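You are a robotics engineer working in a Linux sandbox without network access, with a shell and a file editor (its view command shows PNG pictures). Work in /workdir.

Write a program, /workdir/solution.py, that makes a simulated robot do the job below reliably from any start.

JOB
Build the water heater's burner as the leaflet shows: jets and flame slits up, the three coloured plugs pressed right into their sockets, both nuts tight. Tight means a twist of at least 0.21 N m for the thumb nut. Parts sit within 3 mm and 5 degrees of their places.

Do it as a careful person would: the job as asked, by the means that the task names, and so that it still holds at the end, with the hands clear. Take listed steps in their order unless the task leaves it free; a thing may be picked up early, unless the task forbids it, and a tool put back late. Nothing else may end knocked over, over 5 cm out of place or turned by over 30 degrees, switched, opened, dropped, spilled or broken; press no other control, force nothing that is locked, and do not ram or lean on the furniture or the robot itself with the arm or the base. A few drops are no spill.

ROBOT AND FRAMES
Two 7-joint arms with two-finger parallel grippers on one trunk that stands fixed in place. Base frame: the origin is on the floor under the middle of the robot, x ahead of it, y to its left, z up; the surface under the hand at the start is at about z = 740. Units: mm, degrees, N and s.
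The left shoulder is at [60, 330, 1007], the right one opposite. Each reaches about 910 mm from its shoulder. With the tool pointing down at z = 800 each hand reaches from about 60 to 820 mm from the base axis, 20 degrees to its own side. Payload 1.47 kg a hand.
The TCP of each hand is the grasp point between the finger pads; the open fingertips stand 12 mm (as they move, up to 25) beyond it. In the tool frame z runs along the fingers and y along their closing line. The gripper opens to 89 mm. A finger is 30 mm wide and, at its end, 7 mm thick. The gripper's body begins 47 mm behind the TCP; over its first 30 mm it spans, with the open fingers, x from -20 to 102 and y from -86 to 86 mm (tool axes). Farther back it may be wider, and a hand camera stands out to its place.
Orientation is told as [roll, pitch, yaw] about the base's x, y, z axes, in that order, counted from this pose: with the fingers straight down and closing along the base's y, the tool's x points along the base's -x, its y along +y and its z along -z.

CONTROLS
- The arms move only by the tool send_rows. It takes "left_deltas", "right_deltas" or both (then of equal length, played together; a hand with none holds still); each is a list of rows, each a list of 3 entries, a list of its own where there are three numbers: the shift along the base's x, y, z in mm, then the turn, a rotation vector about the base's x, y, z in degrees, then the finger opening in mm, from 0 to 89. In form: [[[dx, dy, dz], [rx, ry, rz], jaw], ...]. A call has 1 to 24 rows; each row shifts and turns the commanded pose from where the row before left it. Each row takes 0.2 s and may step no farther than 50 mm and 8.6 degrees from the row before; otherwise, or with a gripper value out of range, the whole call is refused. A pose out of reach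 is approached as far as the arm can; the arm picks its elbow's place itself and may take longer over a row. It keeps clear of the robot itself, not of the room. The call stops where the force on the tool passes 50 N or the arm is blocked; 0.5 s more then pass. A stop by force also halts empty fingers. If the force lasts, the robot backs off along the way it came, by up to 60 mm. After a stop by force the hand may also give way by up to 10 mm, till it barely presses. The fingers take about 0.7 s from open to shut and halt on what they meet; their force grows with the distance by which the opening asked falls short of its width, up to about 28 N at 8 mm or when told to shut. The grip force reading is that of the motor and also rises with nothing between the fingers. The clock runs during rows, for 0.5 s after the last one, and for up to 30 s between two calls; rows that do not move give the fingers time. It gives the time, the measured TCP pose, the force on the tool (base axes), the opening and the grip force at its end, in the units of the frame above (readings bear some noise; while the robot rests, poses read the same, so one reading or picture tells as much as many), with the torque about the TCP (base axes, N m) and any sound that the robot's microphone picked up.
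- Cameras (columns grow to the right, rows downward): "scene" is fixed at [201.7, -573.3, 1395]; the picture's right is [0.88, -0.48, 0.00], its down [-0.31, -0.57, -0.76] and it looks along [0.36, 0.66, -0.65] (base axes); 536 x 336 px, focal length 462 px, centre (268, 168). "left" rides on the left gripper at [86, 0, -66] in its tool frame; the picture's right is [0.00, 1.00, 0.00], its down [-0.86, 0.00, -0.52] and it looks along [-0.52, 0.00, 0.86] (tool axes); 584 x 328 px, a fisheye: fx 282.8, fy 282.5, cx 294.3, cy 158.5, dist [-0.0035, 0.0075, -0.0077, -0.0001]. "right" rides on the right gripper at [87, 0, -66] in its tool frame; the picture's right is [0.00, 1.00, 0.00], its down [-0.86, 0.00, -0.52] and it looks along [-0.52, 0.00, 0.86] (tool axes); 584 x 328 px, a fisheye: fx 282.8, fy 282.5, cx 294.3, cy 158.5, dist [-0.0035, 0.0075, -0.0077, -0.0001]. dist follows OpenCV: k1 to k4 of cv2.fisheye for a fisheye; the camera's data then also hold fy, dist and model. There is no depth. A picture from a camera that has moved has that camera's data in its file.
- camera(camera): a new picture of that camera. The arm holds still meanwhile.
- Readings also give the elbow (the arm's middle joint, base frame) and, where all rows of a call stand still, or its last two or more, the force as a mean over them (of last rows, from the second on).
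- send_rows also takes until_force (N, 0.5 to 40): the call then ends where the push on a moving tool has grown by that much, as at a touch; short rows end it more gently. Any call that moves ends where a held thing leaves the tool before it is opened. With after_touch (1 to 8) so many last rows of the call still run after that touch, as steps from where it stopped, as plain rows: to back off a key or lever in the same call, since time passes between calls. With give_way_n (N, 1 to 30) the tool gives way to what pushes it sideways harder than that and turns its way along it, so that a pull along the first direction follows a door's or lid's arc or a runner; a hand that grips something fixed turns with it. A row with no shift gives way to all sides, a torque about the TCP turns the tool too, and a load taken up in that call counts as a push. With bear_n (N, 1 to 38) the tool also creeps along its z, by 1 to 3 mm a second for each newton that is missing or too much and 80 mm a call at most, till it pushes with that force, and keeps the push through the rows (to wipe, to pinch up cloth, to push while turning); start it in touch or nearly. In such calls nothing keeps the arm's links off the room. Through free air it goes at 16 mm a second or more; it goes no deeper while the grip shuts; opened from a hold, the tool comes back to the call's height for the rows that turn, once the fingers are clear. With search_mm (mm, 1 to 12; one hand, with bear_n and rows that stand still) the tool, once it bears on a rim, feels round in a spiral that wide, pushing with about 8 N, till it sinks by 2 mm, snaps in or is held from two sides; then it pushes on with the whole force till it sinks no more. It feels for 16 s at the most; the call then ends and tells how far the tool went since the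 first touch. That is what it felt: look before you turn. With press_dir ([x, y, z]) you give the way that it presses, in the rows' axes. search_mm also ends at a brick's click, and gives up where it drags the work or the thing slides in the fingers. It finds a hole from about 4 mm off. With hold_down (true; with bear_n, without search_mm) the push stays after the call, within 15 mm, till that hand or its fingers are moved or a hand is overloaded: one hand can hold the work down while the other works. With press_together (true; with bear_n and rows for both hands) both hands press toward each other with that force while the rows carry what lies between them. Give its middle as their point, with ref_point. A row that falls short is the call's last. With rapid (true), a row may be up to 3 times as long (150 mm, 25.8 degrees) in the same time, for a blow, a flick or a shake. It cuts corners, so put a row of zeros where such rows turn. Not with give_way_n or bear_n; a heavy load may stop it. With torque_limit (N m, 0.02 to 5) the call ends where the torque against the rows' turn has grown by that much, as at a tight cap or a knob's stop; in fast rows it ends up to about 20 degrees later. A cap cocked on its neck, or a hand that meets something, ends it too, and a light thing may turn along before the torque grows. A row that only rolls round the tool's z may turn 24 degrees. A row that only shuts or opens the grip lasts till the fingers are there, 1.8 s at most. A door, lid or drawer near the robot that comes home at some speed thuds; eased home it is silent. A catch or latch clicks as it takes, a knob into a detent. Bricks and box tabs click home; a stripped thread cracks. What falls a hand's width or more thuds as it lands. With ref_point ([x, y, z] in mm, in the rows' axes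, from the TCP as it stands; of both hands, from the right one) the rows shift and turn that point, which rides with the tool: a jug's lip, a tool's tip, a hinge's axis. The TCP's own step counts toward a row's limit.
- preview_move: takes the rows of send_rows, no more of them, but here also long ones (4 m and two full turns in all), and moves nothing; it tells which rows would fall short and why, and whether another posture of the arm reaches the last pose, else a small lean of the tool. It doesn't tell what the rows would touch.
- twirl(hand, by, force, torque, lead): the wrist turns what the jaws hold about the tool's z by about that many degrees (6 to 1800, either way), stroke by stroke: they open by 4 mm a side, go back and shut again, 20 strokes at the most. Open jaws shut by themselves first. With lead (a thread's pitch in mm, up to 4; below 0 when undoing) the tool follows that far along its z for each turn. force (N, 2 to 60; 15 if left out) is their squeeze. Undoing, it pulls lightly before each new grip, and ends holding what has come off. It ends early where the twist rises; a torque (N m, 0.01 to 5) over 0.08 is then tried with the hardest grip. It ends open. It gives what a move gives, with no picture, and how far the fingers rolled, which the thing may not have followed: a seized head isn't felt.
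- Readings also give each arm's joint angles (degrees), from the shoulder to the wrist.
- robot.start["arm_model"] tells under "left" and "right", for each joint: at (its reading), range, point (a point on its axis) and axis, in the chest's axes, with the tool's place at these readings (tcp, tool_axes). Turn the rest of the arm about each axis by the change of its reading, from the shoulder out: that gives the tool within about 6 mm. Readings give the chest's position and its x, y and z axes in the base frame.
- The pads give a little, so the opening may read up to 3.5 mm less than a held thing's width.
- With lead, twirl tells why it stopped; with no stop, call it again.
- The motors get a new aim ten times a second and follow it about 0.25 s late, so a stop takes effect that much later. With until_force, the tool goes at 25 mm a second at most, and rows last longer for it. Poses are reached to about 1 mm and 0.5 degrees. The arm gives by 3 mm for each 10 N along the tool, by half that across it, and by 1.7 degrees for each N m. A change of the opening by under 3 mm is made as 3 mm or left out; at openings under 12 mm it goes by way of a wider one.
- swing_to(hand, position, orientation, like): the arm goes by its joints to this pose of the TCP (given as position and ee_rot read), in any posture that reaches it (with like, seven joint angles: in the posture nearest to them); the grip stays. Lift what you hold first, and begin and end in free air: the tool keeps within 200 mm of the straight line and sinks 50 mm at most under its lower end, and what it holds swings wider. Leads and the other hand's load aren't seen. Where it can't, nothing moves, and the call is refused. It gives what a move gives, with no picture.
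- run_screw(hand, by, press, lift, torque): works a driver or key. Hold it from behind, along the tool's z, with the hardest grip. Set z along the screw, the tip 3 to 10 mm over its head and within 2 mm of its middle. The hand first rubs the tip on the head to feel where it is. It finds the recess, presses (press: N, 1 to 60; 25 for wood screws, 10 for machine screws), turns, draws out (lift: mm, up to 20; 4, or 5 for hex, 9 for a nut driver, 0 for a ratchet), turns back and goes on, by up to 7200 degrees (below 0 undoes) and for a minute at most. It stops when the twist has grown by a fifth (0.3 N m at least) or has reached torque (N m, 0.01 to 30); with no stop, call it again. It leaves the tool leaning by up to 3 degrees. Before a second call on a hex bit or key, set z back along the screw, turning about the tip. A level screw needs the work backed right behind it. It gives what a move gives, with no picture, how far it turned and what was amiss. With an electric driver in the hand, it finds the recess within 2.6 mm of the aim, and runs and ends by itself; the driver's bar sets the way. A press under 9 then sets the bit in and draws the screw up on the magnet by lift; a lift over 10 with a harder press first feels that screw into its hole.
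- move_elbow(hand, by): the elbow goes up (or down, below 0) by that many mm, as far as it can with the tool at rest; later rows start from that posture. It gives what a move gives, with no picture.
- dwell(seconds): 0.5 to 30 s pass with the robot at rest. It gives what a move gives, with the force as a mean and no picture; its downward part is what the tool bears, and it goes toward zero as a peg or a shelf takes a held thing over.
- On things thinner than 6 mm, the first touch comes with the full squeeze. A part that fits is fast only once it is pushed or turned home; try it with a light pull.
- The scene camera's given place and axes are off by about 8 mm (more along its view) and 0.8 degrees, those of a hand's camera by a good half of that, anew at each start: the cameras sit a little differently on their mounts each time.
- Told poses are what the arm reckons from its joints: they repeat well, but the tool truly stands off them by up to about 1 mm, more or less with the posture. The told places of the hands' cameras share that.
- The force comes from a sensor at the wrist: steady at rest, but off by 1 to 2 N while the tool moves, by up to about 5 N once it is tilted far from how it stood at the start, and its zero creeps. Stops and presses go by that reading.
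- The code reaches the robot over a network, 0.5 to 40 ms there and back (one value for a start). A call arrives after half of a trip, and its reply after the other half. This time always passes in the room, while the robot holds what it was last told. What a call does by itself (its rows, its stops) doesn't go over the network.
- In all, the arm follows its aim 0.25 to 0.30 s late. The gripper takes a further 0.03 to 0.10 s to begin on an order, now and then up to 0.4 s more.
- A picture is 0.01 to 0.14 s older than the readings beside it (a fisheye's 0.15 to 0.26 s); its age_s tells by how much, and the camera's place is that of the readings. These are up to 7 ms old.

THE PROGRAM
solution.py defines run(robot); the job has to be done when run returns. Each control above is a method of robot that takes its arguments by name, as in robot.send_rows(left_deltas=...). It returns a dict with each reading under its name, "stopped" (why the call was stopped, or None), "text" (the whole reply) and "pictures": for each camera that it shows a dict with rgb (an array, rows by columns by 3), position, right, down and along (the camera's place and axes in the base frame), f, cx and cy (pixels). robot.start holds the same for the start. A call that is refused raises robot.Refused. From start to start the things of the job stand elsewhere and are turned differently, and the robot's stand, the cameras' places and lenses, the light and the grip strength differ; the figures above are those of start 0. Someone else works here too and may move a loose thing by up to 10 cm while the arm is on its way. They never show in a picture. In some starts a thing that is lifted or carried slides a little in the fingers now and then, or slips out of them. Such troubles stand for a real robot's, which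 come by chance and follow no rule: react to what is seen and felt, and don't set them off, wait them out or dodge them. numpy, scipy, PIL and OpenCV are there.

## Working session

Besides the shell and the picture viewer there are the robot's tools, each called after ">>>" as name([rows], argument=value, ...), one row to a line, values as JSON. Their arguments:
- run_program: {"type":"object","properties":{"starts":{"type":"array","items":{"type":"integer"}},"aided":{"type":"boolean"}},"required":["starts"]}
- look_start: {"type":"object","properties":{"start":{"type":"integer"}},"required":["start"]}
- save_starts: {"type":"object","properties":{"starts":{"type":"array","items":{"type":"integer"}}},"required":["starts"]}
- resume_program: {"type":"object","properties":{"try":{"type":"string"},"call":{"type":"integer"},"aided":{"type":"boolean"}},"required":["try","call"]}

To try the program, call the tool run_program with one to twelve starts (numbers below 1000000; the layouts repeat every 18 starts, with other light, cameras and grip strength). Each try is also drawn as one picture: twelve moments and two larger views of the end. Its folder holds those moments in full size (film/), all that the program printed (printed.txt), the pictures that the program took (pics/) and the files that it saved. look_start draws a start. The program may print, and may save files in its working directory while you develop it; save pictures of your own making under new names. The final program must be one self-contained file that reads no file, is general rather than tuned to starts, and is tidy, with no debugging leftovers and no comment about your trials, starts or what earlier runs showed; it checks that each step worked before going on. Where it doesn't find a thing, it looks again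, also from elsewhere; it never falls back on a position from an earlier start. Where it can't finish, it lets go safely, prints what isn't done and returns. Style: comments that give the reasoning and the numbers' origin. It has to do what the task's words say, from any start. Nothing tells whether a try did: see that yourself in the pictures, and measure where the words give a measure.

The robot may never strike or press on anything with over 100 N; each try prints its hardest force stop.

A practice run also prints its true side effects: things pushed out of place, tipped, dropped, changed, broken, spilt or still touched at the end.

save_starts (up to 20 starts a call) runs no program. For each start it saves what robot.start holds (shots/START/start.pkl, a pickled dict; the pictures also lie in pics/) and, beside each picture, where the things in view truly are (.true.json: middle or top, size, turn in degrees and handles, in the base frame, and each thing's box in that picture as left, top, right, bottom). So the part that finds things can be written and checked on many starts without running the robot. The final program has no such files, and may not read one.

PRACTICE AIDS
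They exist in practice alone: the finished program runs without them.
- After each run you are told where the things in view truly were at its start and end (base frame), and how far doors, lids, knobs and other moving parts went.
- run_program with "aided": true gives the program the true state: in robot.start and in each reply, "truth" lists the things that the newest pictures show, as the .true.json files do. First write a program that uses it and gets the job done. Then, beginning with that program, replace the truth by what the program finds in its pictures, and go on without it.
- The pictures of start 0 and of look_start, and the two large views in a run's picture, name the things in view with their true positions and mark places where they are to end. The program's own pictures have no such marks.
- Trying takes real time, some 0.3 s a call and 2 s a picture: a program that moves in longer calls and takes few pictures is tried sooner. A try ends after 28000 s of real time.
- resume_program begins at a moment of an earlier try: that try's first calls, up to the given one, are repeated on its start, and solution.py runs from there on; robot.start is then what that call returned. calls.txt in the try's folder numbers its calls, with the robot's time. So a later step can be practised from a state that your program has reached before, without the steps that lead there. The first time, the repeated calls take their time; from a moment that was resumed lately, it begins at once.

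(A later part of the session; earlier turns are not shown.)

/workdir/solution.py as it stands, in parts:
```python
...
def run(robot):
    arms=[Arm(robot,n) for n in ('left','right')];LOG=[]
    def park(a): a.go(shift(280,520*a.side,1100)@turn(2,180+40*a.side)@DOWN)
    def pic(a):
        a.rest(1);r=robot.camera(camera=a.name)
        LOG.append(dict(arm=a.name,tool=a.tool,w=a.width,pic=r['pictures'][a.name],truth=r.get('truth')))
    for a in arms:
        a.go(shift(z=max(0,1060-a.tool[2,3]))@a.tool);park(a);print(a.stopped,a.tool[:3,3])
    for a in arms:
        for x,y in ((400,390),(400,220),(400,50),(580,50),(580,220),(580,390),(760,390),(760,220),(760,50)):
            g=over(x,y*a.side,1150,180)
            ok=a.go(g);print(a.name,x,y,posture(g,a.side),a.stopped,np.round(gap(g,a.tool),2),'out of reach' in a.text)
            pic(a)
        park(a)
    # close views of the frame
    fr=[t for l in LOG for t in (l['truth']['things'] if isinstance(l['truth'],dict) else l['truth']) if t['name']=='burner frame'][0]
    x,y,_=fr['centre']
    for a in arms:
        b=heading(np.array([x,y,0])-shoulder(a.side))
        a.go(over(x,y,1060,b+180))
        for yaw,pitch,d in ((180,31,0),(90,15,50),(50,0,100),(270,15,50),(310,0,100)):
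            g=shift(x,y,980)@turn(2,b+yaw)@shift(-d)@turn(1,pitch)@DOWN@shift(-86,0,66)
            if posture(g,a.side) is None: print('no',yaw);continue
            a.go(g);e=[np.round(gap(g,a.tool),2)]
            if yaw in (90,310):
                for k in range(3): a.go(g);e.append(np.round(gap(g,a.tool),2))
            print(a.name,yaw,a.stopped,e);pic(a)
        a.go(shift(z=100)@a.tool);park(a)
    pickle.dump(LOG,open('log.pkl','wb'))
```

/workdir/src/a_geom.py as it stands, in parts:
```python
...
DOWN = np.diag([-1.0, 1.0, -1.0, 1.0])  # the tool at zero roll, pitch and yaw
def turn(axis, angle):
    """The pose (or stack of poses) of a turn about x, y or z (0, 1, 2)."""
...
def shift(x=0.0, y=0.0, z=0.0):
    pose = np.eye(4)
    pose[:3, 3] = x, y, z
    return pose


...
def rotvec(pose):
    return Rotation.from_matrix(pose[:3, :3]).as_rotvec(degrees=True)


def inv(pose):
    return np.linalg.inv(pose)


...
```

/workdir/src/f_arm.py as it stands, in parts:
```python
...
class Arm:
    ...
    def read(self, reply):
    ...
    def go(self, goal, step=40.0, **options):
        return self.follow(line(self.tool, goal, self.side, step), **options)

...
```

>>> run_program(starts=[0,1], aided=true)

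```text
start 0: the program ran to its end; ended at 146 s after 113 calls; force stops 0; side effects: none; picture: runs/008_start0/film.png
truly, at the start (base frame, mm): burner frame middle [482.0, -1.0, 794.0], turned 163.0 degrees; jet manifold middle [677.0, -31.0, 753.0], turned -87.0 degrees; burner bar middle [474.0, 246.0, 775.0], turned -86.0 degrees; burner bar middle [476.0, 212.0, 775.0], turned -86.0 degrees; burner bar middle [479.0, 179.0, 775.0], turned -86.0 degrees; burner bar middle [593.0, -170.0, 775.0], turned -94.0 degrees; burner bar middle [591.0, -204.0, 775.0], turned -94.0 degrees; burner bar middle [588.0, -238.0, 775.0], turned -94.0 degrees; clamp strap middle [791.0, 0.0, 756.0], turned -90.0 degrees; thumb nut middle [586.0, 187.0, 747.0], turned -3.0 degrees; thumb nut middle [685.0, 122.0, 747.0], turned -138.0 degrees; pilot nozzle middle [386.0, -179.0, 747.0], turned 122.0 degrees; spark plug middle [732.0, -26.0, 747.0], turned 60.0 degrees; flame probe middle [493.0, -178.0, 747.0], turned -73.0 degrees; slotted block middle [476.0, 212.0, 751.0], turned -86.0 degrees; vinegar bottle middle [498.0, 360.0, 793.0], turned -90.0 degrees
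truly, at the end (base frame, mm): burner frame middle [482.0, -1.0, 794.0], turned 163.0 degrees; jet manifold middle [677.0, -31.0, 753.0], turned -87.0 degrees; burner bar middle [474.0, 246.0, 775.0], turned -86.0 degrees; burner bar middle [476.0, 212.0, 775.0], turned -86.0 degrees; burner bar middle [479.0, 179.0, 775.0], turned -86.0 degrees; burner bar middle [593.0, -170.0, 775.0], turned -94.0 degrees; burner bar middle [591.0, -204.0, 775.0], turned -94.0 degrees; burner bar middle [588.0, -238.0, 775.0], turned -94.0 degrees; clamp strap middle [791.0, 0.0, 756.0], turned -90.0 degrees; thumb nut middle [586.0, 187.0, 747.0], turned -3.0 degrees; thumb nut middle [685.0, 122.0, 747.0], turned -138.0 degrees; pilot nozzle middle [386.0, -179.0, 747.0], turned 122.0 degrees; spark plug middle [732.0, -26.0, 747.0], turned 60.0 degrees; flame probe middle [493.0, -178.0, 747.0], turned -73.0 degrees; pepper pot middle [388.0, 365.0, 769.0], turned 90.0 degrees; cruet stand middle [448.0, 525.0, 756.0], turned -90.0 degrees
None [ 279.2  520.5 1099.8]
None [ 280.3 -520.5 1098.7]
left 400 390 (np.float64(0.4115482438521689), np.float64(32.0)) None [1.17 0.3 ] False
left 400 220 (np.float64(0.06693574538976146), np.float64(-32.0)) None [0.44 0.32] False
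left 400 50 (np.float64(0.19888669770077702), np.float64(-64.0)) None [0.2  0.32] False
left 580 50 (np.float64(0.1060594304344302), np.float64(-48.0)) None [1.15 0.26] False
left 580 220 (np.float64(0.02826761533492566), np.float64(-22.0)) None [0.24 0.14] False
left 580 390 (np.float64(0.010116117469174835), np.float64(12.0)) None [0.27 0.14] False
left 760 390 (np.float64(0.0057063450861841065), np.float64(8.0)) None [1.24 0.2 ] False
left 760 220 (np.float64(0.011730045082900445), np.float64(-16.0)) None [0.7  0.35] False
left 760 50 (np.float64(0.047625691218813694), np.float64(-34.0)) None [1.45 0.14] False
right 400 390 (np.float64(0.4115482438521706), np.float64(-32.0)) None [0.53 0.37] False
right 400 220 (np.float64(0.06693574538976223), np.float64(32.0)) None [0.85 0.36] False
right 400 50 (np.float64(0.19888669770077813), np.float64(64.0)) None [1.47 0.41] False
right 580 50 (np.float64(0.10605943043443064), np.float64(48.0)) None [1.27 0.33] False
right 580 220 (np.float64(0.028267615334925993), np.float64(22.0)) None [0.63 0.2 ] False
right 580 390 (np.float64(0.010116117469174717), np.float64(-12.0)) None [0.97 0.3 ] False
right 760 390 (np.float64(0.005706345086184041), np.float64(-8.0)) None [1.27 0.1 ] False
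right 760 220 (np.float64(0.011730045082900356), np.float64(16.0)) None [1.04 0.2 ] False
right 760 50 (np.float64(0.047625691218814166), np.float64(34.0)) None [1.66 0.1 ] False
left 180 None [array([0.57, 0.32])]
left 90 None [array([1.  , 0.22]), array([0.75, 0.32]), array([0.43, 0.2 ]), array([0.45, 0.2 ])]
left 50 None [array([1.23, 0.44])]
left 270 None [array([1.09, 0.34])]
left 310 None [array([0.76, 0.45]), array([1.11, 0.46]), array([1.1 , 0.28]), array([0.78, 0.09])]
right 180 None [array([1.47, 0.19])]
right 90 None [array([0.53, 0.26]), array([1.06, 0.48]), array([0.86, 0.58]), array([0.36, 0.21])]
right 50 None [array([0.85, 0.28])]
right 270 None [array([2.53, 0.26])]
right 310 None [array([1.08, 0.35]), array([0.86, 0.11]), array([0.53, 0.32]), array([0.54, 0.5 ])]

start 1: the program ran to its end; ended at 142 s after 113 calls; force stops 0; side effects: none; picture: runs/008_start1/film.png
truly, at the start (base frame, mm): burner frame middle [552.0, -51.0, 794.0], turned -109.0 degrees; jet manifold middle [743.0, -78.0, 753.0], turned 58.0 degrees; burner bar middle [540.0, 213.0, 775.0], turned -85.0 degrees; burner bar middle [543.0, 179.0, 775.0], turned -85.0 degrees; burner bar middle [546.0, 146.0, 775.0], turned -85.0 degrees; burner bar middle [633.0, -224.0, 775.0], turned -90.0 degrees; burner bar middle [633.0, -258.0, 775.0], turned -90.0 degrees; burner bar middle [633.0, -292.0, 775.0], turned -90.0 degrees; clamp strap middle [841.0, -50.0, 756.0], turned -90.0 degrees; thumb nut middle [657.0, 288.0, 747.0], turned 1.0 degrees; thumb nut middle [713.0, 58.0, 747.0], turned -78.0 degrees; pilot nozzle middle [823.0, -241.0, 747.0], turned 150.0 degrees; spark plug middle [713.0, -212.0, 747.0], turned 90.0 degrees; flame probe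 middle [514.0, -263.0, 747.0], turned 146.0 degrees; slotted block middle [543.0, 179.0, 751.0], turned -85.0 degrees; pepper pot middle [438.0, 315.0, 769.0], turned 90.0 degrees
truly, at the end (base frame, mm): burner frame middle [552.0, -51.0, 794.0], turned -109.0 degrees; jet manifold middle [743.0, -78.0, 753.0], turned 58.0 degrees; burner bar middle [540.0, 213.0, 775.0], turned -85.0 degrees; burner bar middle [543.0, 179.0, 775.0], turned -85.0 degrees; burner bar middle [546.0, 146.0, 775.0], turned -85.0 degrees; burner bar middle [633.0, -224.0, 775.0], turned -90.0 degrees; burner bar middle [633.0, -258.0, 775.0], turned -90.0 degrees; burner bar middle [633.0, -292.0, 775.0], turned -90.0 degrees; clamp strap middle [841.0, -50.0, 756.0], turned -90.0 degrees; thumb nut middle [657.0, 288.0, 747.0], turned 1.0 degrees; thumb nut middle [713.0, 58.0, 747.0], turned -78.0 degrees; pilot nozzle middle [823.0, -241.0, 747.0], turned 150.0 degrees; spark plug middle [713.0, -212.0, 747.0], turned 90.0 degrees; flame probe middle [514.0, -263.0, 747.0], turned 146.0 degrees; cruet stand middle [498.0, 475.0, 756.0], turned -90.0 degrees; pepper pot middle [438.0, 315.0, 769.0], turned 90.0 degrees
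None [ 281.1  520.6 1099.6]
None [ 281.5 -520.1 1099.5]
left 400 390 (np.float64(0.4115482438521689), np.float64(32.0)) None [0.34 0.4 ] False
left 400 220 (np.float64(0.06693574538976146), np.float64(-32.0)) None [0.86 0.26] False
left 400 50 (np.float64(0.19888669770077702), np.float64(-64.0)) None [0.86 0.36] False
left 580 50 (np.float64(0.1060594304344302), np.float64(-48.0)) None [0.77 0.22] False
left 580 220 (np.float64(0.02826761533492566), np.float64(-22.0)) None [1.34 0.22] False
left 580 390 (np.float64(0.010116117469174835), np.float64(12.0)) None [0.89 0.14] False
left 760 390 (np.float64(0.0057063450861841065), np.float64(8.0)) None [1.01 0.14] False
left 760 220 (np.float64(0.011730045082900445), np.float64(-16.0)) None [0.33 0.1 ] False
left 760 50 (np.float64(0.047625691218813694), np.float64(-34.0)) None [0.73 0.1 ] False
right 400 390 (np.float64(0.4115482438521706), np.float64(-32.0)) None [1.27 0.26] False
right 400 220 (np.float64(0.06693574538976223), np.float64(32.0)) None [0.72 0.28] False
right 400 50 (np.float64(0.19888669770077813), np.float64(64.0)) None [0.98 0.36] False
right 580 50 (np.float64(0.10605943043443064), np.float64(48.0)) None [1.26 0.4 ] False
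right 580 220 (np.float64(0.028267615334925993), np.float64(22.0)) None [0.57 0.34] False
right 580 390 (np.float64(0.010116117469174717), np.float64(-12.0)) None [0.79 0.1 ] False
right 760 390 (np.float64(0.005706345086184041), np.float64(-8.0)) None [0.88 0.17] False
right 760 220 (np.float64(0.011730045082900356), np.float64(16.0)) None [0.57 0.28] False
right 760 50 (np.float64(0.047625691218814166), np.float64(34.0)) None [2.01 0.2 ] False
left 180 None [array([1.19, 0.3 ])]
left 90 None [array([0.3 , 0.37]), array([0.14, 0.22]), array([0.56, 0.46]), array([0.91, 0.6 ])]
left 50 None [array([0.73, 0.36])]
left 270 None [array([1.54, 0.24])]
left 310 None [array([1.14, 0.35]), array([0.57, 0.29]), array([1.02, 0.45]), array([0.85, 0.29])]
right 180 None [array([0.92, 0.24])]
right 90 None [array([1.69, 0.36]), array([0.71, 0.3 ]), array([0.89, 0.3 ]), array([0.84, 0.27])]
right 50 None [array([0.41, 0.52])]
right 270 None [array([1.85, 0.15])]
right 310 None [array([0.58, 0.54]), array([0.95, 0.42]), array([0.96, 0.53]), array([0.98, 0.27])]
```

```bash
cd /workdir && export OPENBLAS_NUM_THREADS=1 && cp solution.py dev/survey_sol.py && cat > /tmp/tail2.py <<'E'

def run(robot):
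    np.set_printoptions(precision=2,suppress=True)
    a=Arm(robot,'right');L=Arm(robot,'left');L.go(shift(280,520,1100)@turn(2,220)@DOWN)
    def err(g): return np.r_[a.tool[:3,3]-g[:3,3],rotvec(a.tool@inv(g))].round(1)
    def rows(rs,**k): a.read(robot.send_rows(right_deltas=[[list(map(float,r[:3])),list(map(float,r[3:])),89] for r in rs],**k))
    g=shift(550,-50,900)@turn(2,-90)@DOWN
    a.go(g);print('arrive',err(g))
    for i in range(3): rows([np.zeros(6)]);print('still',err(g))
    a.read(robot.dwell(seconds=2));print('dwell',err(g))
    for ax in (0,1,5):
        s=np.eye(6)[ax]*(0.3 if ax<3 else 0.15);out=[]
        for sg in [1]*6+[-1]*8+[1]*2:
            rows([s*sg]);out.append(err(g))
        print('axis',ax);print(np.array(out).T)
    for yaw,pitch in ((180,0),(60,-40)):
        g=shift(500,50,900)@turn(2,yaw)@turn(1,pitch)@DOWN
        a.go(g);print('arrive',err(g));out=[]
        for i in range(8):
            e=np.r_[a.tool[:3,3]-g[:3,3],rotvec(a.tool@inv(g))]
            rows([-0.5*e,np.zeros(6)]);out.append(err(g))
        print(np.array(out).T);out=[]
        for i in range(8):
            rows([[0,0,-1,0,0,0]]*2);out.append(err(g))
        print('down');print(np.array(out).T)
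E
cat src/a_geom.py src/c_view.py src/f_arm.py /tmp/tail2.py > solution.py
```

```text
(no output)
```

>>> run_program(starts=[0])

```text
start 0: the program ran to its end; ended at 88 s after 89 calls; force stops 0; side effects: none; picture: runs/009_start0/film.png
truly, at the start (base frame, mm): burner frame middle [482.0, -1.0, 794.0], turned 163.0 degrees; jet manifold middle [677.0, -31.0, 753.0], turned -87.0 degrees; burner bar middle [474.0, 246.0, 775.0], turned -86.0 degrees; burner bar middle [476.0, 212.0, 775.0], turned -86.0 degrees; burner bar middle [479.0, 179.0, 775.0], turned -86.0 degrees; burner bar middle [593.0, -170.0, 775.0], turned -94.0 degrees; burner bar middle [591.0, -204.0, 775.0], turned -94.0 degrees; burner bar middle [588.0, -238.0, 775.0], turned -94.0 degrees; clamp strap middle [791.0, 0.0, 756.0], turned -90.0 degrees; thumb nut middle [586.0, 187.0, 747.0], turned -3.0 degrees; thumb nut middle [685.0, 122.0, 747.0], turned -138.0 degrees; pilot nozzle middle [386.0, -179.0, 747.0], turned 122.0 degrees; spark plug middle [732.0, -26.0, 747.0], turned 60.0 degrees; flame probe middle [493.0, -178.0, 747.0], turned -73.0 degrees; slotted block middle [476.0, 212.0, 751.0], turned -86.0 degrees; vinegar bottle middle [498.0, 360.0, 793.0], turned -90.0 degrees
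truly, at the end (base frame, mm): burner frame middle [482.0, -1.0, 794.0], turned 163.0 degrees; jet manifold middle [677.0, -31.0, 753.0], turned -87.0 degrees; burner bar middle [474.0, 246.0, 775.0], turned -86.0 degrees; burner bar middle [476.0, 212.0, 775.0], turned -86.0 degrees; burner bar middle [479.0, 179.0, 775.0], turned -86.0 degrees; burner bar middle [593.0, -170.0, 775.0], turned -94.0 degrees; burner bar middle [591.0, -204.0, 775.0], turned -94.0 degrees; burner bar middle [588.0, -238.0, 775.0], turned -94.0 degrees; clamp strap middle [791.0, 0.0, 756.0], turned -90.0 degrees; thumb nut middle [586.0, 187.0, 747.0], turned -3.0 degrees; thumb nut middle [685.0, 122.0, 747.0], turned -138.0 degrees; pilot nozzle middle [386.0, -179.0, 747.0], turned 122.0 degrees; spark plug middle [732.0, -26.0, 747.0], turned 60.0 degrees; flame probe middle [493.0, -178.0, 747.0], turned -73.0 degrees; slotted block middle [476.0, 212.0, 751.0], turned -86.0 degrees; slotted block middle [591.0, -204.0, 751.0], turned -94.0 degrees
2 -0.2 -0.2 -0.2 -0.2 -0.2 -0.2 -0.2 -0.2 -0.2 -0.2 -0.2 -0.2
  -0.2 -0.2]
 [-0.2 -0.2 -0.2 -0.2 -0.2 -0.2 -0.2 -0.2 -0.2 -0.2 -0.2 -0.2 -0.2 -0.2
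  -0.2 -0.2]
 [ 0.   0.   0.   0.   0.   0.   0.   0.   0.   0.   0.   0.   0.   0.
   0.   0. ]]
axis 1
[[ 0.9  0.9  0.9  0.4  0.5  0.4  0.5  0.4  0.5  0.9  0.8  0.8  0.8  0.2
   0.3  0.9]
 [ 0.1  0.1  0.1  1.7  1.5  1.5  1.5  1.5  1.5  0.   0.2  0.2  0.2 -0.7
  -0.6  0.2]
 [-0.1 -0.1 -0.1 -0.2 -0.3 -0.2 -0.3 -0.2 -0.2 -0.1  0.  -0.1  0.  -0.4
  -0.4 -0.3]
 [-0.2 -0.2 -0.2 -0.2 -0.2 -0.2 -0.2 -0.2 -0.2 -0.2 -0.2 -0.2 -0.2 -0.2
  -0.2 -0.2]
 [-0.2 -0.2 -0.2 -0.2 -0.2 -0.2 -0.2 -0.2 -0.2 -0.2 -0.2 -0.2 -0.2 -0.2
  -0.2 -0.2]
 [ 0.   0.   0.   0.   0.   0.   0.   0.   0.   0.   0.   0.   0.   0.
   0.   0. ]]
axis 5
[[ 0.8  0.8  0.8  0.8  0.8  0.8  0.8  0.8  0.8  0.8  0.8  0.8  0.8  0.8
   0.8  0.8]
 [ 0.1  0.1  0.1  0.1  0.1  0.1  0.1  0.1  0.1  0.1  0.1  0.1  0.1  0.1
   0.1  0.1]
 [-0.3 -0.3 -0.3 -0.3 -0.3 -0.3 -0.3 -0.3 -0.3 -0.3 -0.3 -0.3 -0.3 -0.3
  -0.3 -0.4]
 [-0.2 -0.2 -0.2 -0.2 -0.2 -0.2 -0.2 -0.2 -0.2 -0.2 -0.2 -0.2 -0.2 -0.2
  -0.2 -0.2]
 [-0.2 -0.2 -0.2 -0.2 -0.2 -0.2 -0.2 -0.2 -0.2 -0.2 -0.2 -0.2 -0.2 -0.2
  -0.2 -0.2]
 [ 0.   0.   0.6  0.5  0.5  0.5  0.5  0.5  0.5  0.5  0.   0.   0.  -0.5
  -0.5  0. ]]
arrive [ 0.4 -0.8 -0.4 -0.1 -0.1 -0.1]
[[ 0.3  0.3 -0.6 -0.6  0.9 -0.1  0.5 -0.8]
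 [-0.3 -0.3  0.  -0.1  0.4  1.  -0.6 -0.1]
 [-0.1 -0.1  0.  -0.1  0.9 -0.2 -0.2  0.9]
 [ 0.   0.   0.  -0.  -0.   0.2  0.   0. ]
 [-0.1 -0.1 -0.1 -0.1 -0.1  0.4  0.  -0.1]
 [ 0.2  0.2  0.1 -0.4 -0.4  0.2  0.1  0.1]]
down
[[ -0.6  -0.5  -0.2  -0.1   0.1  -0.2   0.    0. ]
 [  0.2   0.1   0.3   0.3   0.5  -0.2   0.2   0. ]
 [ -1.7  -3.5  -5.7  -7.7  -9.9 -11.4 -13.7 -15.8]
 [  0.    0.    0.    0.    0.    0.   -0.1  -0.1]
 [  0.    0.    0.    0.    0.   -0.1  -0.   -0. ]
 [  0.1   0.1   0.1   0.1   0.1   0.2   0.1   0.1]]
arrive [ 0.   0.3  0.7 -0.1  0.1 -0.2]
[[ 0.3  0.3 -0.6  0.1 -0.2 -0.1 -0.1  0. ]
 [ 0.   0.   0.4 -0.1 -0.1 -0.1 -0.1  0.2]
 [ 0.7  0.7 -0.3  0.  -0.2 -0.1 -0.1  0.5]
 [-0.2 -0.1 -0.2  0.3 -0.   0.1 -0.  -0. ]
 [ 0.  -0.   0.  -0.3  0.  -0.   0.   0. ]
 [-0.2 -0.2 -0.2 -0.2  0.1  0.1  0.1  0.1]]
down
[[  0.    0.    0.   -0.1   0.1  -0.2   0.1   0.1]
 [  0.1   0.1   0.1   0.    0.1   0.    0.   -0.2]
 [ -1.6  -4.   -5.2  -7.5  -9.7 -11.8 -13.  -15.4]
 [  0.1  -0.    0.1  -0.   -0.    0.1   0.1   0.1]
 [ -0.   -0.   -0.    0.    0.   -0.   -0.   -0. ]
 [  0.1   0.2   0.1   0.1   0.1   0.1   0.1   0.1]]
```

```bash
cd /workdir && head -22 runs/009_start0/printed.txt; tail -3 runs/009_start0/calls.txt
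```

```text
arrive [ 1.4  0.3  0.5 -0.2 -0.1 -0.2]
still [ 0.8  0.  -0.2 -0.2 -0.2  0. ]
still [ 0.8  0.  -0.2 -0.2 -0.2  0. ]
still [ 0.8  0.1 -0.1 -0.2 -0.2  0. ]
dwell [ 0.8  0.  -0.1 -0.2 -0.2  0. ]
axis 0
[[ 0.8  0.8  1.7  1.6  1.6  2.4  2.4  2.4  1.8  1.8  0.8  0.9  0.9  0.9
   0.9  0.9]
 [ 0.1  0.1 -0.4 -0.3 -0.3  0.7  0.6  0.6 -0.3 -0.2  0.2  0.1  0.1  0.1
   0.1  0.1]
 [-0.1 -0.1  0.  -0.1  0.   0.  -0.1  0.  -0.2 -0.1 -0.2 -0.1 -0.1 -0.1
  -0.1 -0.1]
 [-0.2 -0.2 -0.2 -0.2 -0.2 -0.2 -0.2 -0.2 -0.2 -0.2 -0.2 -0.2 -0.2 -0.2
  -0.2 -0.2]
 [-0.2 -0.2 -0.2 -0.2 -0.2 -0.2 -0.2 -0.2 -0.2 -0.2 -0.2 -0.2 -0.2 -0.2
  -0.2 -0.2]
 [ 0.   0.   0.   0.   0.   0.   0.   0.   0.   0.   0.   0.   0.   0.
   0.   0. ]]
axis 1
[[ 0.9  0.9  0.9  0.4  0.5  0.4  0.5  0.4  0.5  0.9  0.8  0.8  0.8  0.2
   0.3  0.9]
 [ 0.1  0.1  0.1  1.7  1.5  1.5  1.5  1.5  1.5  0.   0.2  0.2  0.2 -0.7
87 85.9 s send_rows
88 86.8 s send_rows
89 87.7 s send_rows
```

```bash
cd /workdir && export OPENBLAS_NUM_THREADS=1 && cat > /tmp/tail2.py <<'E'

def run(robot):
    np.set_printoptions(precision=2,suppress=True,linewidth=200)
    a=Arm(robot,'right');L=Arm(robot,'left');L.go(shift(280,520,1100)@turn(2,220)@DOWN)
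    def err(g): return np.r_[a.tool[:3,3]-g[:3,3],rotvec(a.tool@inv(g))]
    def rows(rs,**k): a.read(robot.send_rows(right_deltas=[[list(map(float,r[:3])),list(map(float,r[3:])),89] for r in rs],**k))
    Z=np.eye(6)[2];RES={}
    for x,y,yaw,pitch in ((550,-50,-90,0),(500,50,180,0),(500,50,60,-40),(620,-150,100,0),(420,-100,-30,0),(600,80,0,0)):
        g=shift(x,y,900)@turn(2,yaw)@turn(1,pitch)@DOWN
        for mode in 'ABCD':
            a.go(shift(10,10,40)@g);a.go(g);out=[]
            for i in range(5):
                e=err(g)
                if mode=='A': rows([3*Z-e,-1.5*Z,-1.5*Z])
                if mode=='B': rows([4*Z-e,0*Z,-2*Z,-2*Z,0*Z])
                if mode=='C': g=shift(z=-2)@g;rows([-2*Z-0.7*e*(1-Z)])
                if mode=='D': rows([6*Z-.7*e+[0,0,0,1,1,1],-2*Z-[0,0,0,1,1,1],-2*Z,-2*Z])
                out.append(err(g))
            out=np.array(out);RES.setdefault(mode,[]).append(out)
    for m,o in RES.items():
        o=np.array(o);print(m,'rms',np.sqrt((o[:,1:]**2).mean((0,1))),'lateral by step',np.sqrt((o[...,:2]**2).sum(-1).mean(0)),'by pose',np.sqrt((o[:,1:,:2]**2).sum(-1).mean(1)))
E
cat src/a_geom.py src/c_view.py src/f_arm.py /tmp/tail2.py > solution.py
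```

```text
(no output)
```

>>> run_program(starts=[1], aided=true)

```text
start 1: the program ran to its end; ended at 219 s after 171 calls; force stops 0; side effects: none; picture: runs/010_start1/film.png
truly, at the start (base frame, mm): burner frame middle [552.0, -51.0, 794.0], turned -109.0 degrees; jet manifold middle [743.0, -78.0, 753.0], turned 58.0 degrees; burner bar middle [540.0, 213.0, 775.0], turned -85.0 degrees; burner bar middle [543.0, 179.0, 775.0], turned -85.0 degrees; burner bar middle [546.0, 146.0, 775.0], turned -85.0 degrees; burner bar middle [633.0, -224.0, 775.0], turned -90.0 degrees; burner bar middle [633.0, -258.0, 775.0], turned -90.0 degrees; burner bar middle [633.0, -292.0, 775.0], turned -90.0 degrees; clamp strap middle [841.0, -50.0, 756.0], turned -90.0 degrees; thumb nut middle [657.0, 288.0, 747.0], turned 1.0 degrees; thumb nut middle [713.0, 58.0, 747.0], turned -78.0 degrees; pilot nozzle middle [823.0, -241.0, 747.0], turned 150.0 degrees; spark plug middle [713.0, -212.0, 747.0], turned 90.0 degrees; flame probe middle [514.0, -263.0, 747.0], turned 146.0 degrees; slotted block middle [543.0, 179.0, 751.0], turned -85.0 degrees; pepper pot middle [438.0, 315.0, 769.0], turned 90.0 degrees
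truly, at the end (base frame, mm): burner frame middle [552.0, -51.0, 794.0], turned -109.0 degrees; jet manifold middle [743.0, -78.0, 753.0], turned 58.0 degrees; burner bar middle [540.0, 213.0, 775.0], turned -85.0 degrees; burner bar middle [543.0, 179.0, 775.0], turned -85.0 degrees; burner bar middle [546.0, 146.0, 775.0], turned -85.0 degrees; burner bar middle [633.0, -224.0, 775.0], turned -90.0 degrees; burner bar middle [633.0, -258.0, 775.0], turned -90.0 degrees; burner bar middle [633.0, -292.0, 775.0], turned -90.0 degrees; clamp strap middle [841.0, -50.0, 756.0], turned -90.0 degrees; thumb nut middle [657.0, 288.0, 747.0], turned 1.0 degrees; thumb nut middle [713.0, 58.0, 747.0], turned -78.0 degrees; pilot nozzle middle [823.0, -241.0, 747.0], turned 150.0 degrees; spark plug middle [713.0, -212.0, 747.0], turned 90.0 degrees; flame probe middle [514.0, -263.0, 747.0], turned 146.0 degrees; slotted block middle [543.0, 179.0, 751.0], turned -85.0 degrees; vinegar bottle middle [548.0, 310.0, 793.0], turned -90.0 degrees
A rms [0.35 0.29 0.35 0.22 0.18 0.22] lateral by step [0.52 0.44 0.42 0.51 0.46] by pose [0.76 0.47 0.23 0.45 0.39 0.24]
B rms [0.45 0.37 0.46 0.2  0.16 0.23] lateral by step [0.56 0.67 0.55 0.56 0.57] by pose [0.48 0.36 0.43 0.63 0.59 0.89]
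C rms [0.5  0.3  0.67 0.17 0.17 0.15] lateral by step [0.57 0.53 0.57 0.6  0.61] by pose [0.48 0.59 0.66 0.7  0.56 0.45]
D rms [0.39 0.27 0.4  0.18 0.16 0.17] lateral by step [0.53 0.47 0.5  0.44 0.49] by pose [0.49 0.56 0.6  0.36 0.31 0.46]
```

```bash
cd /workdir && sed -e "s/;print(a.stopped,a.tool\[:3,3\])//" -e "s/;print(a.name,x,y,posture.*$//" -e "s/print(a.name,yaw,a.stopped,e);//" -e "s/if yaw in (90,310)/if 0/" dev/survey_sol.py > solution.py && tail -32 solution.py | grep -n print
```

```text
26:            if posture(g,a.side) is None: print('no',yaw);continue
```

>>> run_program(starts=[2,3,4,5,6,7,8,9], aided=true)

```text
start 2: the program ran to its end; ended at 138 s after 101 calls; force stops 0; side effects: none; picture: runs/011_start2/film.png
truly, at the start (base frame, mm): burner frame middle [485.0, -97.0, 794.0], turned -173.0 degrees; jet manifold middle [669.0, -28.0, 753.0], turned -101.0 degrees; burner bar middle [506.0, 125.0, 775.0], turned -86.0 degrees; burner bar middle [508.0, 91.0, 775.0], turned -86.0 degrees; burner bar middle [510.0, 57.0, 775.0], turned -86.0 degrees; burner bar middle [491.0, -244.0, 775.0], turned -69.0 degrees; burner bar middle [503.0, -276.0, 775.0], turned -69.0 degrees; burner bar middle [515.0, -308.0, 775.0], turned -69.0 degrees; clamp strap middle [792.0, -39.0, 756.0], turned -86.0 degrees; thumb nut middle [619.0, 119.0, 747.0], turned 140.0 degrees; thumb nut middle [608.0, 55.0, 747.0], turned -53.0 degrees; pilot nozzle middle [630.0, -321.0, 747.0], turned 72.0 degrees; spark plug middle [779.0, -276.0, 747.0], turned 175.0 degrees; flame probe middle [729.0, -169.0, 747.0], turned 118.0 degrees; filter housing middle [553.0, -400.0, 793.0], turned 90.0 degrees; slotted block middle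 [503.0, -276.0, 751.0], turned -69.0 degrees
truly, at the end (base frame, mm): burner frame middle [485.0, -97.0, 794.0], turned -173.0 degrees; jet manifold middle [669.0, -28.0, 753.0], turned -101.0 degrees; burner bar middle [506.0, 125.0, 775.0], turned -86.0 degrees; burner bar middle [508.0, 91.0, 775.0], turned -86.0 degrees; burner bar middle [510.0, 57.0, 775.0], turned -86.0 degrees; burner bar middle [491.0, -244.0, 775.0], turned -69.0 degrees; burner bar middle [503.0, -276.0, 775.0], turned -69.0 degrees; burner bar middle [515.0, -308.0, 775.0], turned -69.0 degrees; clamp strap middle [792.0, -39.0, 756.0], turned -86.0 degrees; thumb nut middle [619.0, 119.0, 747.0], turned 140.0 degrees; thumb nut middle [608.0, 55.0, 747.0], turned -53.0 degrees; pilot nozzle middle [630.0, -321.0, 747.0], turned 72.0 degrees; spark plug middle [779.0, -276.0, 747.0], turned 175.0 degrees; flame probe middle [729.0, -169.0, 747.0], turned 118.0 degrees; cruet stand middle [448.0, 475.0, 756.0], turned -90.0 degrees; cruet handle middle [593.0, 475.0, 826.0], turned 90.0 degrees

start 3: the program ran to its end; ended at 136 s after 101 calls; force stops 0; side effects: none; picture: runs/011_start3/film.png
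truly, at the start (base frame, mm): burner frame middle [502.0, 25.0, 794.0], turned 8.0 degrees; jet manifold middle [730.0, 50.0, 753.0], turned -90.0 degrees; burner bar middle [536.0, 297.0, 775.0], turned -72.0 degrees; burner bar middle [546.0, 265.0, 775.0], turned -72.0 degrees; burner bar middle [556.0, 232.0, 775.0], turned -72.0 degrees; burner bar middle [528.0, -118.0, 775.0], turned -78.0 degrees; burner bar middle [535.0, -151.0, 775.0], turned -78.0 degrees; burner bar middle [542.0, -184.0, 775.0], turned -78.0 degrees; clamp strap middle [786.0, 58.0, 756.0], turned -95.0 degrees; thumb nut middle [795.0, 306.0, 747.0], turned -2.0 degrees; thumb nut middle [721.0, 206.0, 747.0], turned -66.0 degrees; pilot nozzle middle [685.0, -52.0, 747.0], turned 89.0 degrees; spark plug middle [644.0, -146.0, 747.0], turned -142.0 degrees; flame probe middle [683.0, 58.0, 747.0], turned 132.0 degrees; filter housing middle [553.0, -300.0, 793.0], turned 90.0 degrees; slotted block middle [535.0, -151.0, 751.0], turned -78.0 degrees
truly, at the end (base frame, mm): burner frame middle [502.0, 25.0, 794.0], turned 8.0 degrees; jet manifold middle [730.0, 50.0, 753.0], turned -90.0 degrees; burner bar middle [536.0, 297.0, 775.0], turned -72.0 degrees; burner bar middle [546.0, 265.0, 775.0], turned -72.0 degrees; burner bar middle [556.0, 232.0, 775.0], turned -72.0 degrees; burner bar middle [528.0, -118.0, 775.0], turned -78.0 degrees; burner bar middle [535.0, -151.0, 775.0], turned -78.0 degrees; burner bar middle [542.0, -184.0, 775.0], turned -78.0 degrees; clamp strap middle [786.0, 58.0, 756.0], turned -95.0 degrees; thumb nut middle [795.0, 306.0, 747.0], turned -2.0 degrees; thumb nut middle [721.0, 206.0, 747.0], turned -66.0 degrees; pilot nozzle middle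 [685.0, -52.0, 747.0], turned 89.0 degrees; spark plug middle [644.0, -146.0, 747.0], turned -142.0 degrees; flame probe middle [683.0, 58.0, 747.0], turned 132.0 degrees; pepper pot middle [388.0, 415.0, 769.0], turned 90.0 degrees; cruet stand middle [448.0, 575.0, 756.0], turned -90.0 degrees

start 4: the program ran to its end; ended at 134 s after 99 calls; force stops 0; side effects: none; picture: runs/011_start4/film.png
truly, at the start (base frame, mm): burner frame middle [517.0, -166.0, 794.0], turned 18.0 degrees; jet manifold middle [735.0, -141.0, 753.0], turned -94.0 degrees; burner bar middle [474.0, 86.0, 775.0], turned -115.0 degrees; burner bar middle [459.0, 55.0, 775.0], turned -115.0 degrees; burner bar middle [445.0, 24.0, 775.0], turned -115.0 degrees; burner bar middle [596.0, -372.0, 775.0], turned -90.0 degrees; burner bar middle [596.0, -406.0, 775.0], turned -90.0 degrees; burner bar middle [596.0, -440.0, 775.0], turned -90.0 degrees; clamp strap middle [807.0, -147.0, 756.0], turned -89.0 degrees; thumb nut middle [615.0, 86.0, 747.0], turned 53.0 degrees; thumb nut middle [702.0, 27.0, 747.0], turned 86.0 degrees; pilot nozzle middle [769.0, -309.0, 747.0], turned -8.0 degrees; spark plug middle [857.0, -390.0, 747.0], turned 146.0 degrees; flame probe middle [761.0, -379.0, 747.0], turned 106.0 degrees; slotted block middle [459.0, 55.0, 751.0], turned -115.0 degrees; vinegar bottle middle [498.0, 210.0, 793.0], turned -90.0 degrees
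truly, at the end (base frame, mm): burner frame middle [517.0, -166.0, 794.0], turned 18.0 degrees; jet manifold middle [735.0, -141.0, 753.0], turned -94.0 degrees; burner bar middle [474.0, 86.0, 775.0], turned -115.0 degrees; burner bar middle [459.0, 55.0, 775.0], turned -115.0 degrees; burner bar middle [445.0, 24.0, 775.0], turned -115.0 degrees; burner bar middle [596.0, -372.0, 775.0], turned -90.0 degrees; burner bar middle [596.0, -406.0, 775.0], turned -90.0 degrees; burner bar middle [596.0, -440.0, 775.0], turned -90.0 degrees; clamp strap middle [807.0, -147.0, 756.0], turned -89.0 degrees; thumb nut middle [615.0, 86.0, 747.0], turned 53.0 degrees; thumb nut middle [702.0, 27.0, 747.0], turned 86.0 degrees; pilot nozzle middle [769.0, -309.0, 747.0], turned -8.0 degrees; spark plug middle [857.0, -390.0, 747.0], turned 146.0 degrees; flame probe middle [761.0, -379.0, 747.0], turned 106.0 degrees; filter housing middle [553.0, -500.0, 793.0], turned 90.0 degrees; cruet stand middle [448.0, 375.0, 756.0], turned -90.0 degrees

start 5: the program ran to its end; ended at 136 s after 98 calls; force stops 0; side effects: none; picture: runs/011_start5/film.png
truly, at the start (base frame, mm): burner frame middle [428.0, -113.0, 794.0], turned 22.0 degrees; jet manifold middle [679.0, -95.0, 753.0], turned -91.0 degrees; burner bar middle [444.0, 151.0, 775.0], turned -117.0 degrees; burner bar middle [429.0, 120.0, 775.0], turned -117.0 degrees; burner bar middle [413.0, 90.0, 775.0], turned -117.0 degrees; burner bar middle [437.0, -272.0, 775.0], turned -87.0 degrees; burner bar middle [438.0, -306.0, 775.0], turned -87.0 degrees; burner bar middle [440.0, -340.0, 775.0], turned -87.0 degrees; clamp strap middle [731.0, -173.0, 756.0], turned -90.0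 degrees; thumb nut middle [688.0, 155.0, 747.0], turned 124.0 degrees; thumb nut middle [577.0, 83.0, 747.0], turned 162.0 degrees; pilot nozzle middle [609.0, -92.0, 747.0], turned 77.0 degrees; spark plug middle [641.0, -220.0, 747.0], turned 11.0 degrees; flame probe middle [631.0, -24.0, 747.0], turned 104.0 degrees; slotted block middle [429.0, 120.0, 751.0], turned -117.0 degrees; vinegar bottle middle [448.0, 260.0, 793.0], turned -90.0 degrees
truly, at the end (base frame, mm): burner frame middle [428.0, -113.0, 794.0], turned 22.0 degrees; jet manifold middle [679.0, -95.0, 753.0], turned -91.0 degrees; burner bar middle [444.0, 151.0, 775.0], turned -117.0 degrees; burner bar middle [429.0, 120.0, 775.0], turned -117.0 degrees; burner bar middle [413.0, 90.0, 775.0], turned -117.0 degrees; burner bar middle [437.0, -272.0, 775.0], turned -87.0 degrees; burner bar middle [438.0, -306.0, 775.0], turned -87.0 degrees; burner bar middle [440.0, -340.0, 775.0], turned -87.0 degrees; clamp strap middle [731.0, -173.0, 756.0], turned -90.0 degrees; thumb nut middle [688.0, 155.0, 747.0], turned 124.0 degrees; thumb nut middle [577.0, 83.0, 747.0], turned 162.0 degrees; pilot nozzle middle [609.0, -92.0, 747.0], turned 77.0 degrees; spark plug middle [641.0, -220.0, 747.0], turned 11.0 degrees; flame probe middle [631.0, -24.0, 747.0], turned 104.0 degrees; cruet handle middle [543.0, 425.0, 826.0], turned 90.0 degrees; filter housing middle [503.0, -450.0, 793.0], turned 90.0 degrees
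no 180

start 6: the program ran to its end; ended at 136 s after 101 calls; force stops 0; side effects: none; picture: runs/011_start6/film.png
truly, at the start (base frame, mm): burner frame middle [573.0, 56.0, 794.0], turned -89.0 degrees; jet manifold middle [686.0, 46.0, 753.0], turned -93.0 degrees; burner bar middle [521.0, 288.0, 775.0], turned -88.0 degrees; burner bar middle [523.0, 254.0, 775.0], turned -88.0 degrees; burner bar middle [524.0, 220.0, 775.0], turned -88.0 degrees; burner bar middle [481.0, -110.0, 775.0], turned -85.0 degrees; burner bar middle [484.0, -144.0, 775.0], turned -85.0 degrees; burner bar middle [487.0, -178.0, 775.0], turned -85.0 degrees; clamp strap middle [741.0, 105.0, 756.0], turned -88.0 degrees; thumb nut middle [709.0, 279.0, 747.0], turned -149.0 degrees; thumb nut middle [643.0, 263.0, 747.0], turned 37.0 degrees; pilot nozzle middle [797.0, -169.0, 747.0], turned 161.0 degrees; spark plug middle [716.0, -140.0, 747.0], turned -50.0 degrees; flame probe middle [596.0, -200.0, 747.0], turned -98.0 degrees; slotted block middle [484.0, -144.0, 751.0], turned -85.0 degrees; filter housing middle [503.0, -300.0, 793.0], turned 90.0 degrees
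truly, at the end (base frame, mm): burner frame middle [573.0, 56.0, 794.0], turned -89.0 degrees; jet manifold middle [686.0, 46.0, 753.0], turned -93.0 degrees; burner bar middle [521.0, 288.0, 775.0], turned -88.0 degrees; burner bar middle [523.0, 254.0, 775.0], turned -88.0 degrees; burner bar middle [524.0, 220.0, 775.0], turned -88.0 degrees; burner bar middle [481.0, -110.0, 775.0], turned -85.0 degrees; burner bar middle [484.0, -144.0, 775.0], turned -85.0 degrees; burner bar middle [487.0, -178.0, 775.0], turned -85.0 degrees; clamp strap middle [741.0, 105.0, 756.0], turned -88.0 degrees; thumb nut middle [709.0, 279.0, 747.0], turned -149.0 degrees; thumb nut middle [643.0, 263.0, 747.0], turned 37.0 degrees; pilot nozzle middle [797.0, -169.0, 747.0], turned 161.0 degrees; spark plug middle [716.0, -140.0, 747.0], turned -50.0 degrees; flame probe middle [596.0, -200.0, 747.0], turned -98.0 degrees; pepper pot middle [338.0, 415.0, 769.0], turned 90.0 degrees; cruet handle middle [543.0, 575.0, 826.0], turned 90.0 degrees

start 7: the program ran to its end; ended at 139 s after 101 calls; force stops 0; side effects: none; picture: runs/011_start7/film.png
truly, at the start (base frame, mm): burner frame middle [525.0, 51.0, 794.0], turned -85.0 degrees; jet manifold middle [657.0, 77.0, 753.0], turned -78.0 degrees; burner bar middle [521.0, 296.0, 775.0], turned -117.0 degrees; burner bar middle [506.0, 265.0, 775.0], turned -117.0 degrees; burner bar middle [490.0, 235.0, 775.0], turned -117.0 degrees; burner bar middle [480.0, -154.0, 775.0], turned -91.0 degrees; burner bar middle [479.0, -188.0, 775.0], turned -91.0 degrees; burner bar middle [479.0, -222.0, 775.0], turned -91.0 degrees; clamp strap middle [734.0, 54.0, 756.0], turned -89.0 degrees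; thumb nut middle [730.0, 253.0, 747.0], turned 88.0 degrees; thumb nut middle [605.0, 255.0, 747.0], turned 87.0 degrees; pilot nozzle middle [731.0, -123.0, 747.0], turned -53.0 degrees; spark plug middle [748.0, -215.0, 747.0], turned -38.0 degrees; flame probe middle [625.0, -244.0, 747.0], turned 4.0 degrees; filter housing middle [503.0, -300.0, 793.0], turned 90.0 degrees; slotted block middle [479.0, -188.0, 751.0], turned -91.0 degrees
truly, at the end (base frame, mm): burner frame middle [525.0, 51.0, 794.0], turned -85.0 degrees; jet manifold middle [657.0, 77.0, 753.0], turned -78.0 degrees; burner bar middle [521.0, 296.0, 775.0], turned -117.0 degrees; burner bar middle [506.0, 265.0, 775.0], turned -117.0 degrees; burner bar middle [490.0, 235.0, 775.0], turned -117.0 degrees; burner bar middle [480.0, -154.0, 775.0], turned -91.0 degrees; burner bar middle [479.0, -188.0, 775.0], turned -91.0 degrees; burner bar middle [479.0, -222.0, 775.0], turned -91.0 degrees; clamp strap middle [734.0, 54.0, 756.0], turned -89.0 degrees; thumb nut middle [730.0, 253.0, 747.0], turned 88.0 degrees; thumb nut middle [605.0, 255.0, 747.0], turned 87.0 degrees; pilot nozzle middle [731.0, -123.0, 747.0], turned -53.0 degrees; spark plug middle [748.0, -215.0, 747.0], turned -38.0 degrees; flame probe middle [625.0, -244.0, 747.0], turned 4.0 degrees; pepper pot middle [338.0, 415.0, 769.0], turned 90.0 degrees; cruet handle middle [543.0, 575.0, 826.0], turned 90.0 degrees

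start 8: the program ran to its end; ended at 135 s after 101 calls; force stops 0; side effects: none; picture: runs/011_start8/film.png
truly, at the start (base frame, mm): burner frame middle [469.0, -94.0, 794.0], turned -173.0 degrees; jet manifold middle [644.0, -32.0, 753.0], turned -87.0 degrees; burner bar middle [465.0, 229.0, 775.0], turned -84.0 degrees; burner bar middle [469.0, 196.0, 775.0], turned -84.0 degrees; burner bar middle [472.0, 162.0, 775.0], turned -84.0 degrees; burner bar middle [547.0, -259.0, 775.0], turned -92.0 degrees; burner bar middle [546.0, -293.0, 775.0], turned -92.0 degrees; burner bar middle [545.0, -327.0, 775.0], turned -92.0 degrees; clamp strap middle [734.0, -39.0, 756.0], turned -94.0 degrees; thumb nut middle [674.0, 182.0, 747.0], turned -30.0 degrees; thumb nut middle [589.0, 109.0, 747.0], turned 90.0 degrees; pilot nozzle middle [464.0, -232.0, 747.0], turned -79.0 degrees; spark plug middle [676.0, -187.0, 747.0], turned -73.0 degrees; flame probe middle [721.0, -264.0, 747.0], turned 149.0 degrees; slotted block middle [469.0, 196.0, 751.0], turned -84.0 degrees; vinegar bottle middle [448.0, 310.0, 793.0], turned -90.0 degrees
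truly, at the end (base frame, mm): burner frame middle [469.0, -94.0, 794.0], turned -173.0 degrees; jet manifold middle [644.0, -32.0, 753.0], turned -87.0 degrees; burner bar middle [465.0, 229.0, 775.0], turned -84.0 degrees; burner bar middle [469.0, 196.0, 775.0], turned -84.0 degrees; burner bar middle [472.0, 162.0, 775.0], turned -84.0 degrees; burner bar middle [547.0, -259.0, 775.0], turned -92.0 degrees; burner bar middle [546.0, -293.0, 775.0], turned -92.0 degrees; burner bar middle [545.0, -327.0, 775.0], turned -92.0 degrees; clamp strap middle [734.0, -39.0, 756.0], turned -94.0 degrees; thumb nut middle [674.0, 182.0, 747.0], turned -30.0 degrees; thumb nut middle [589.0, 109.0, 747.0], turned 90.0 degrees; pilot nozzle middle [464.0, -232.0, 747.0], turned -79.0 degrees; spark plug middle [676.0, -187.0, 747.0], turned -73.0 degrees; flame probe middle [721.0, -264.0, 747.0], turned 149.0 degrees; cruet handle middle [543.0, 475.0, 826.0], turned 90.0 degrees; cruet stand middle [398.0, 475.0, 756.0], turned -90.0 degrees

start 9: the program ran to its end; ended at 133 s after 100 calls; force stops 0; side effects: none; picture: runs/011_start9/film.png
truly, at the start (base frame, mm): burner frame middle [605.0, -100.0, 794.0], turned -90.0 degrees; jet manifold middle [717.0, -104.0, 753.0], turned -91.0 degrees; burner bar middle [573.0, 171.0, 775.0], turned -116.0 degrees; burner bar middle [558.0, 141.0, 775.0], turned -116.0 degrees; burner bar middle [543.0, 111.0, 775.0], turned -116.0 degrees; burner bar middle [595.0, -318.0, 775.0], turned -97.0 degrees; burner bar middle [591.0, -351.0, 775.0], turned -97.0 degrees; burner bar middle [587.0, -385.0, 775.0], turned -97.0 degrees; clamp strap middle [782.0, -75.0, 756.0], turned -94.0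 degrees; thumb nut middle [698.0, 120.0, 747.0], turned -55.0 degrees; thumb nut middle [664.0, 62.0, 747.0], turned -173.0 degrees; pilot nozzle middle [624.0, -257.0, 747.0], turned 175.0 degrees; spark plug middle [799.0, -251.0, 747.0], turned -55.0 degrees; flame probe middle [784.0, -354.0, 747.0], turned 177.0 degrees; cruet handle middle [593.0, 425.0, 826.0], turned 90.0 degrees; cruet stand middle [448.0, 425.0, 756.0], turned -90.0 degrees
truly, at the end (base frame, mm): burner frame middle [605.0, -100.0, 794.0], turned -90.0 degrees; jet manifold middle [717.0, -104.0, 753.0], turned -91.0 degrees; burner bar middle [573.0, 171.0, 775.0], turned -116.0 degrees; burner bar middle [558.0, 141.0, 775.0], turned -116.0 degrees; burner bar middle [543.0, 111.0, 775.0], turned -116.0 degrees; burner bar middle [595.0, -318.0, 775.0], turned -97.0 degrees; burner bar middle [591.0, -351.0, 775.0], turned -97.0 degrees; burner bar middle [587.0, -385.0, 775.0], turned -97.0 degrees; clamp strap middle [782.0, -75.0, 756.0], turned -94.0 degrees; thumb nut middle [698.0, 120.0, 747.0], turned -55.0 degrees; thumb nut middle [664.0, 62.0, 747.0], turned -173.0 degrees; pilot nozzle middle [624.0, -257.0, 747.0], turned 175.0 degrees; spark plug middle [799.0, -251.0, 747.0], turned -55.0 degrees; flame probe middle [784.0, -354.0, 747.0], turned 177.0 degrees; cruet stand middle [448.0, 425.0, 756.0], turned -90.0 degrees; cruet handle middle [593.0, 425.0, 826.0], turned 90.0 degrees
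```

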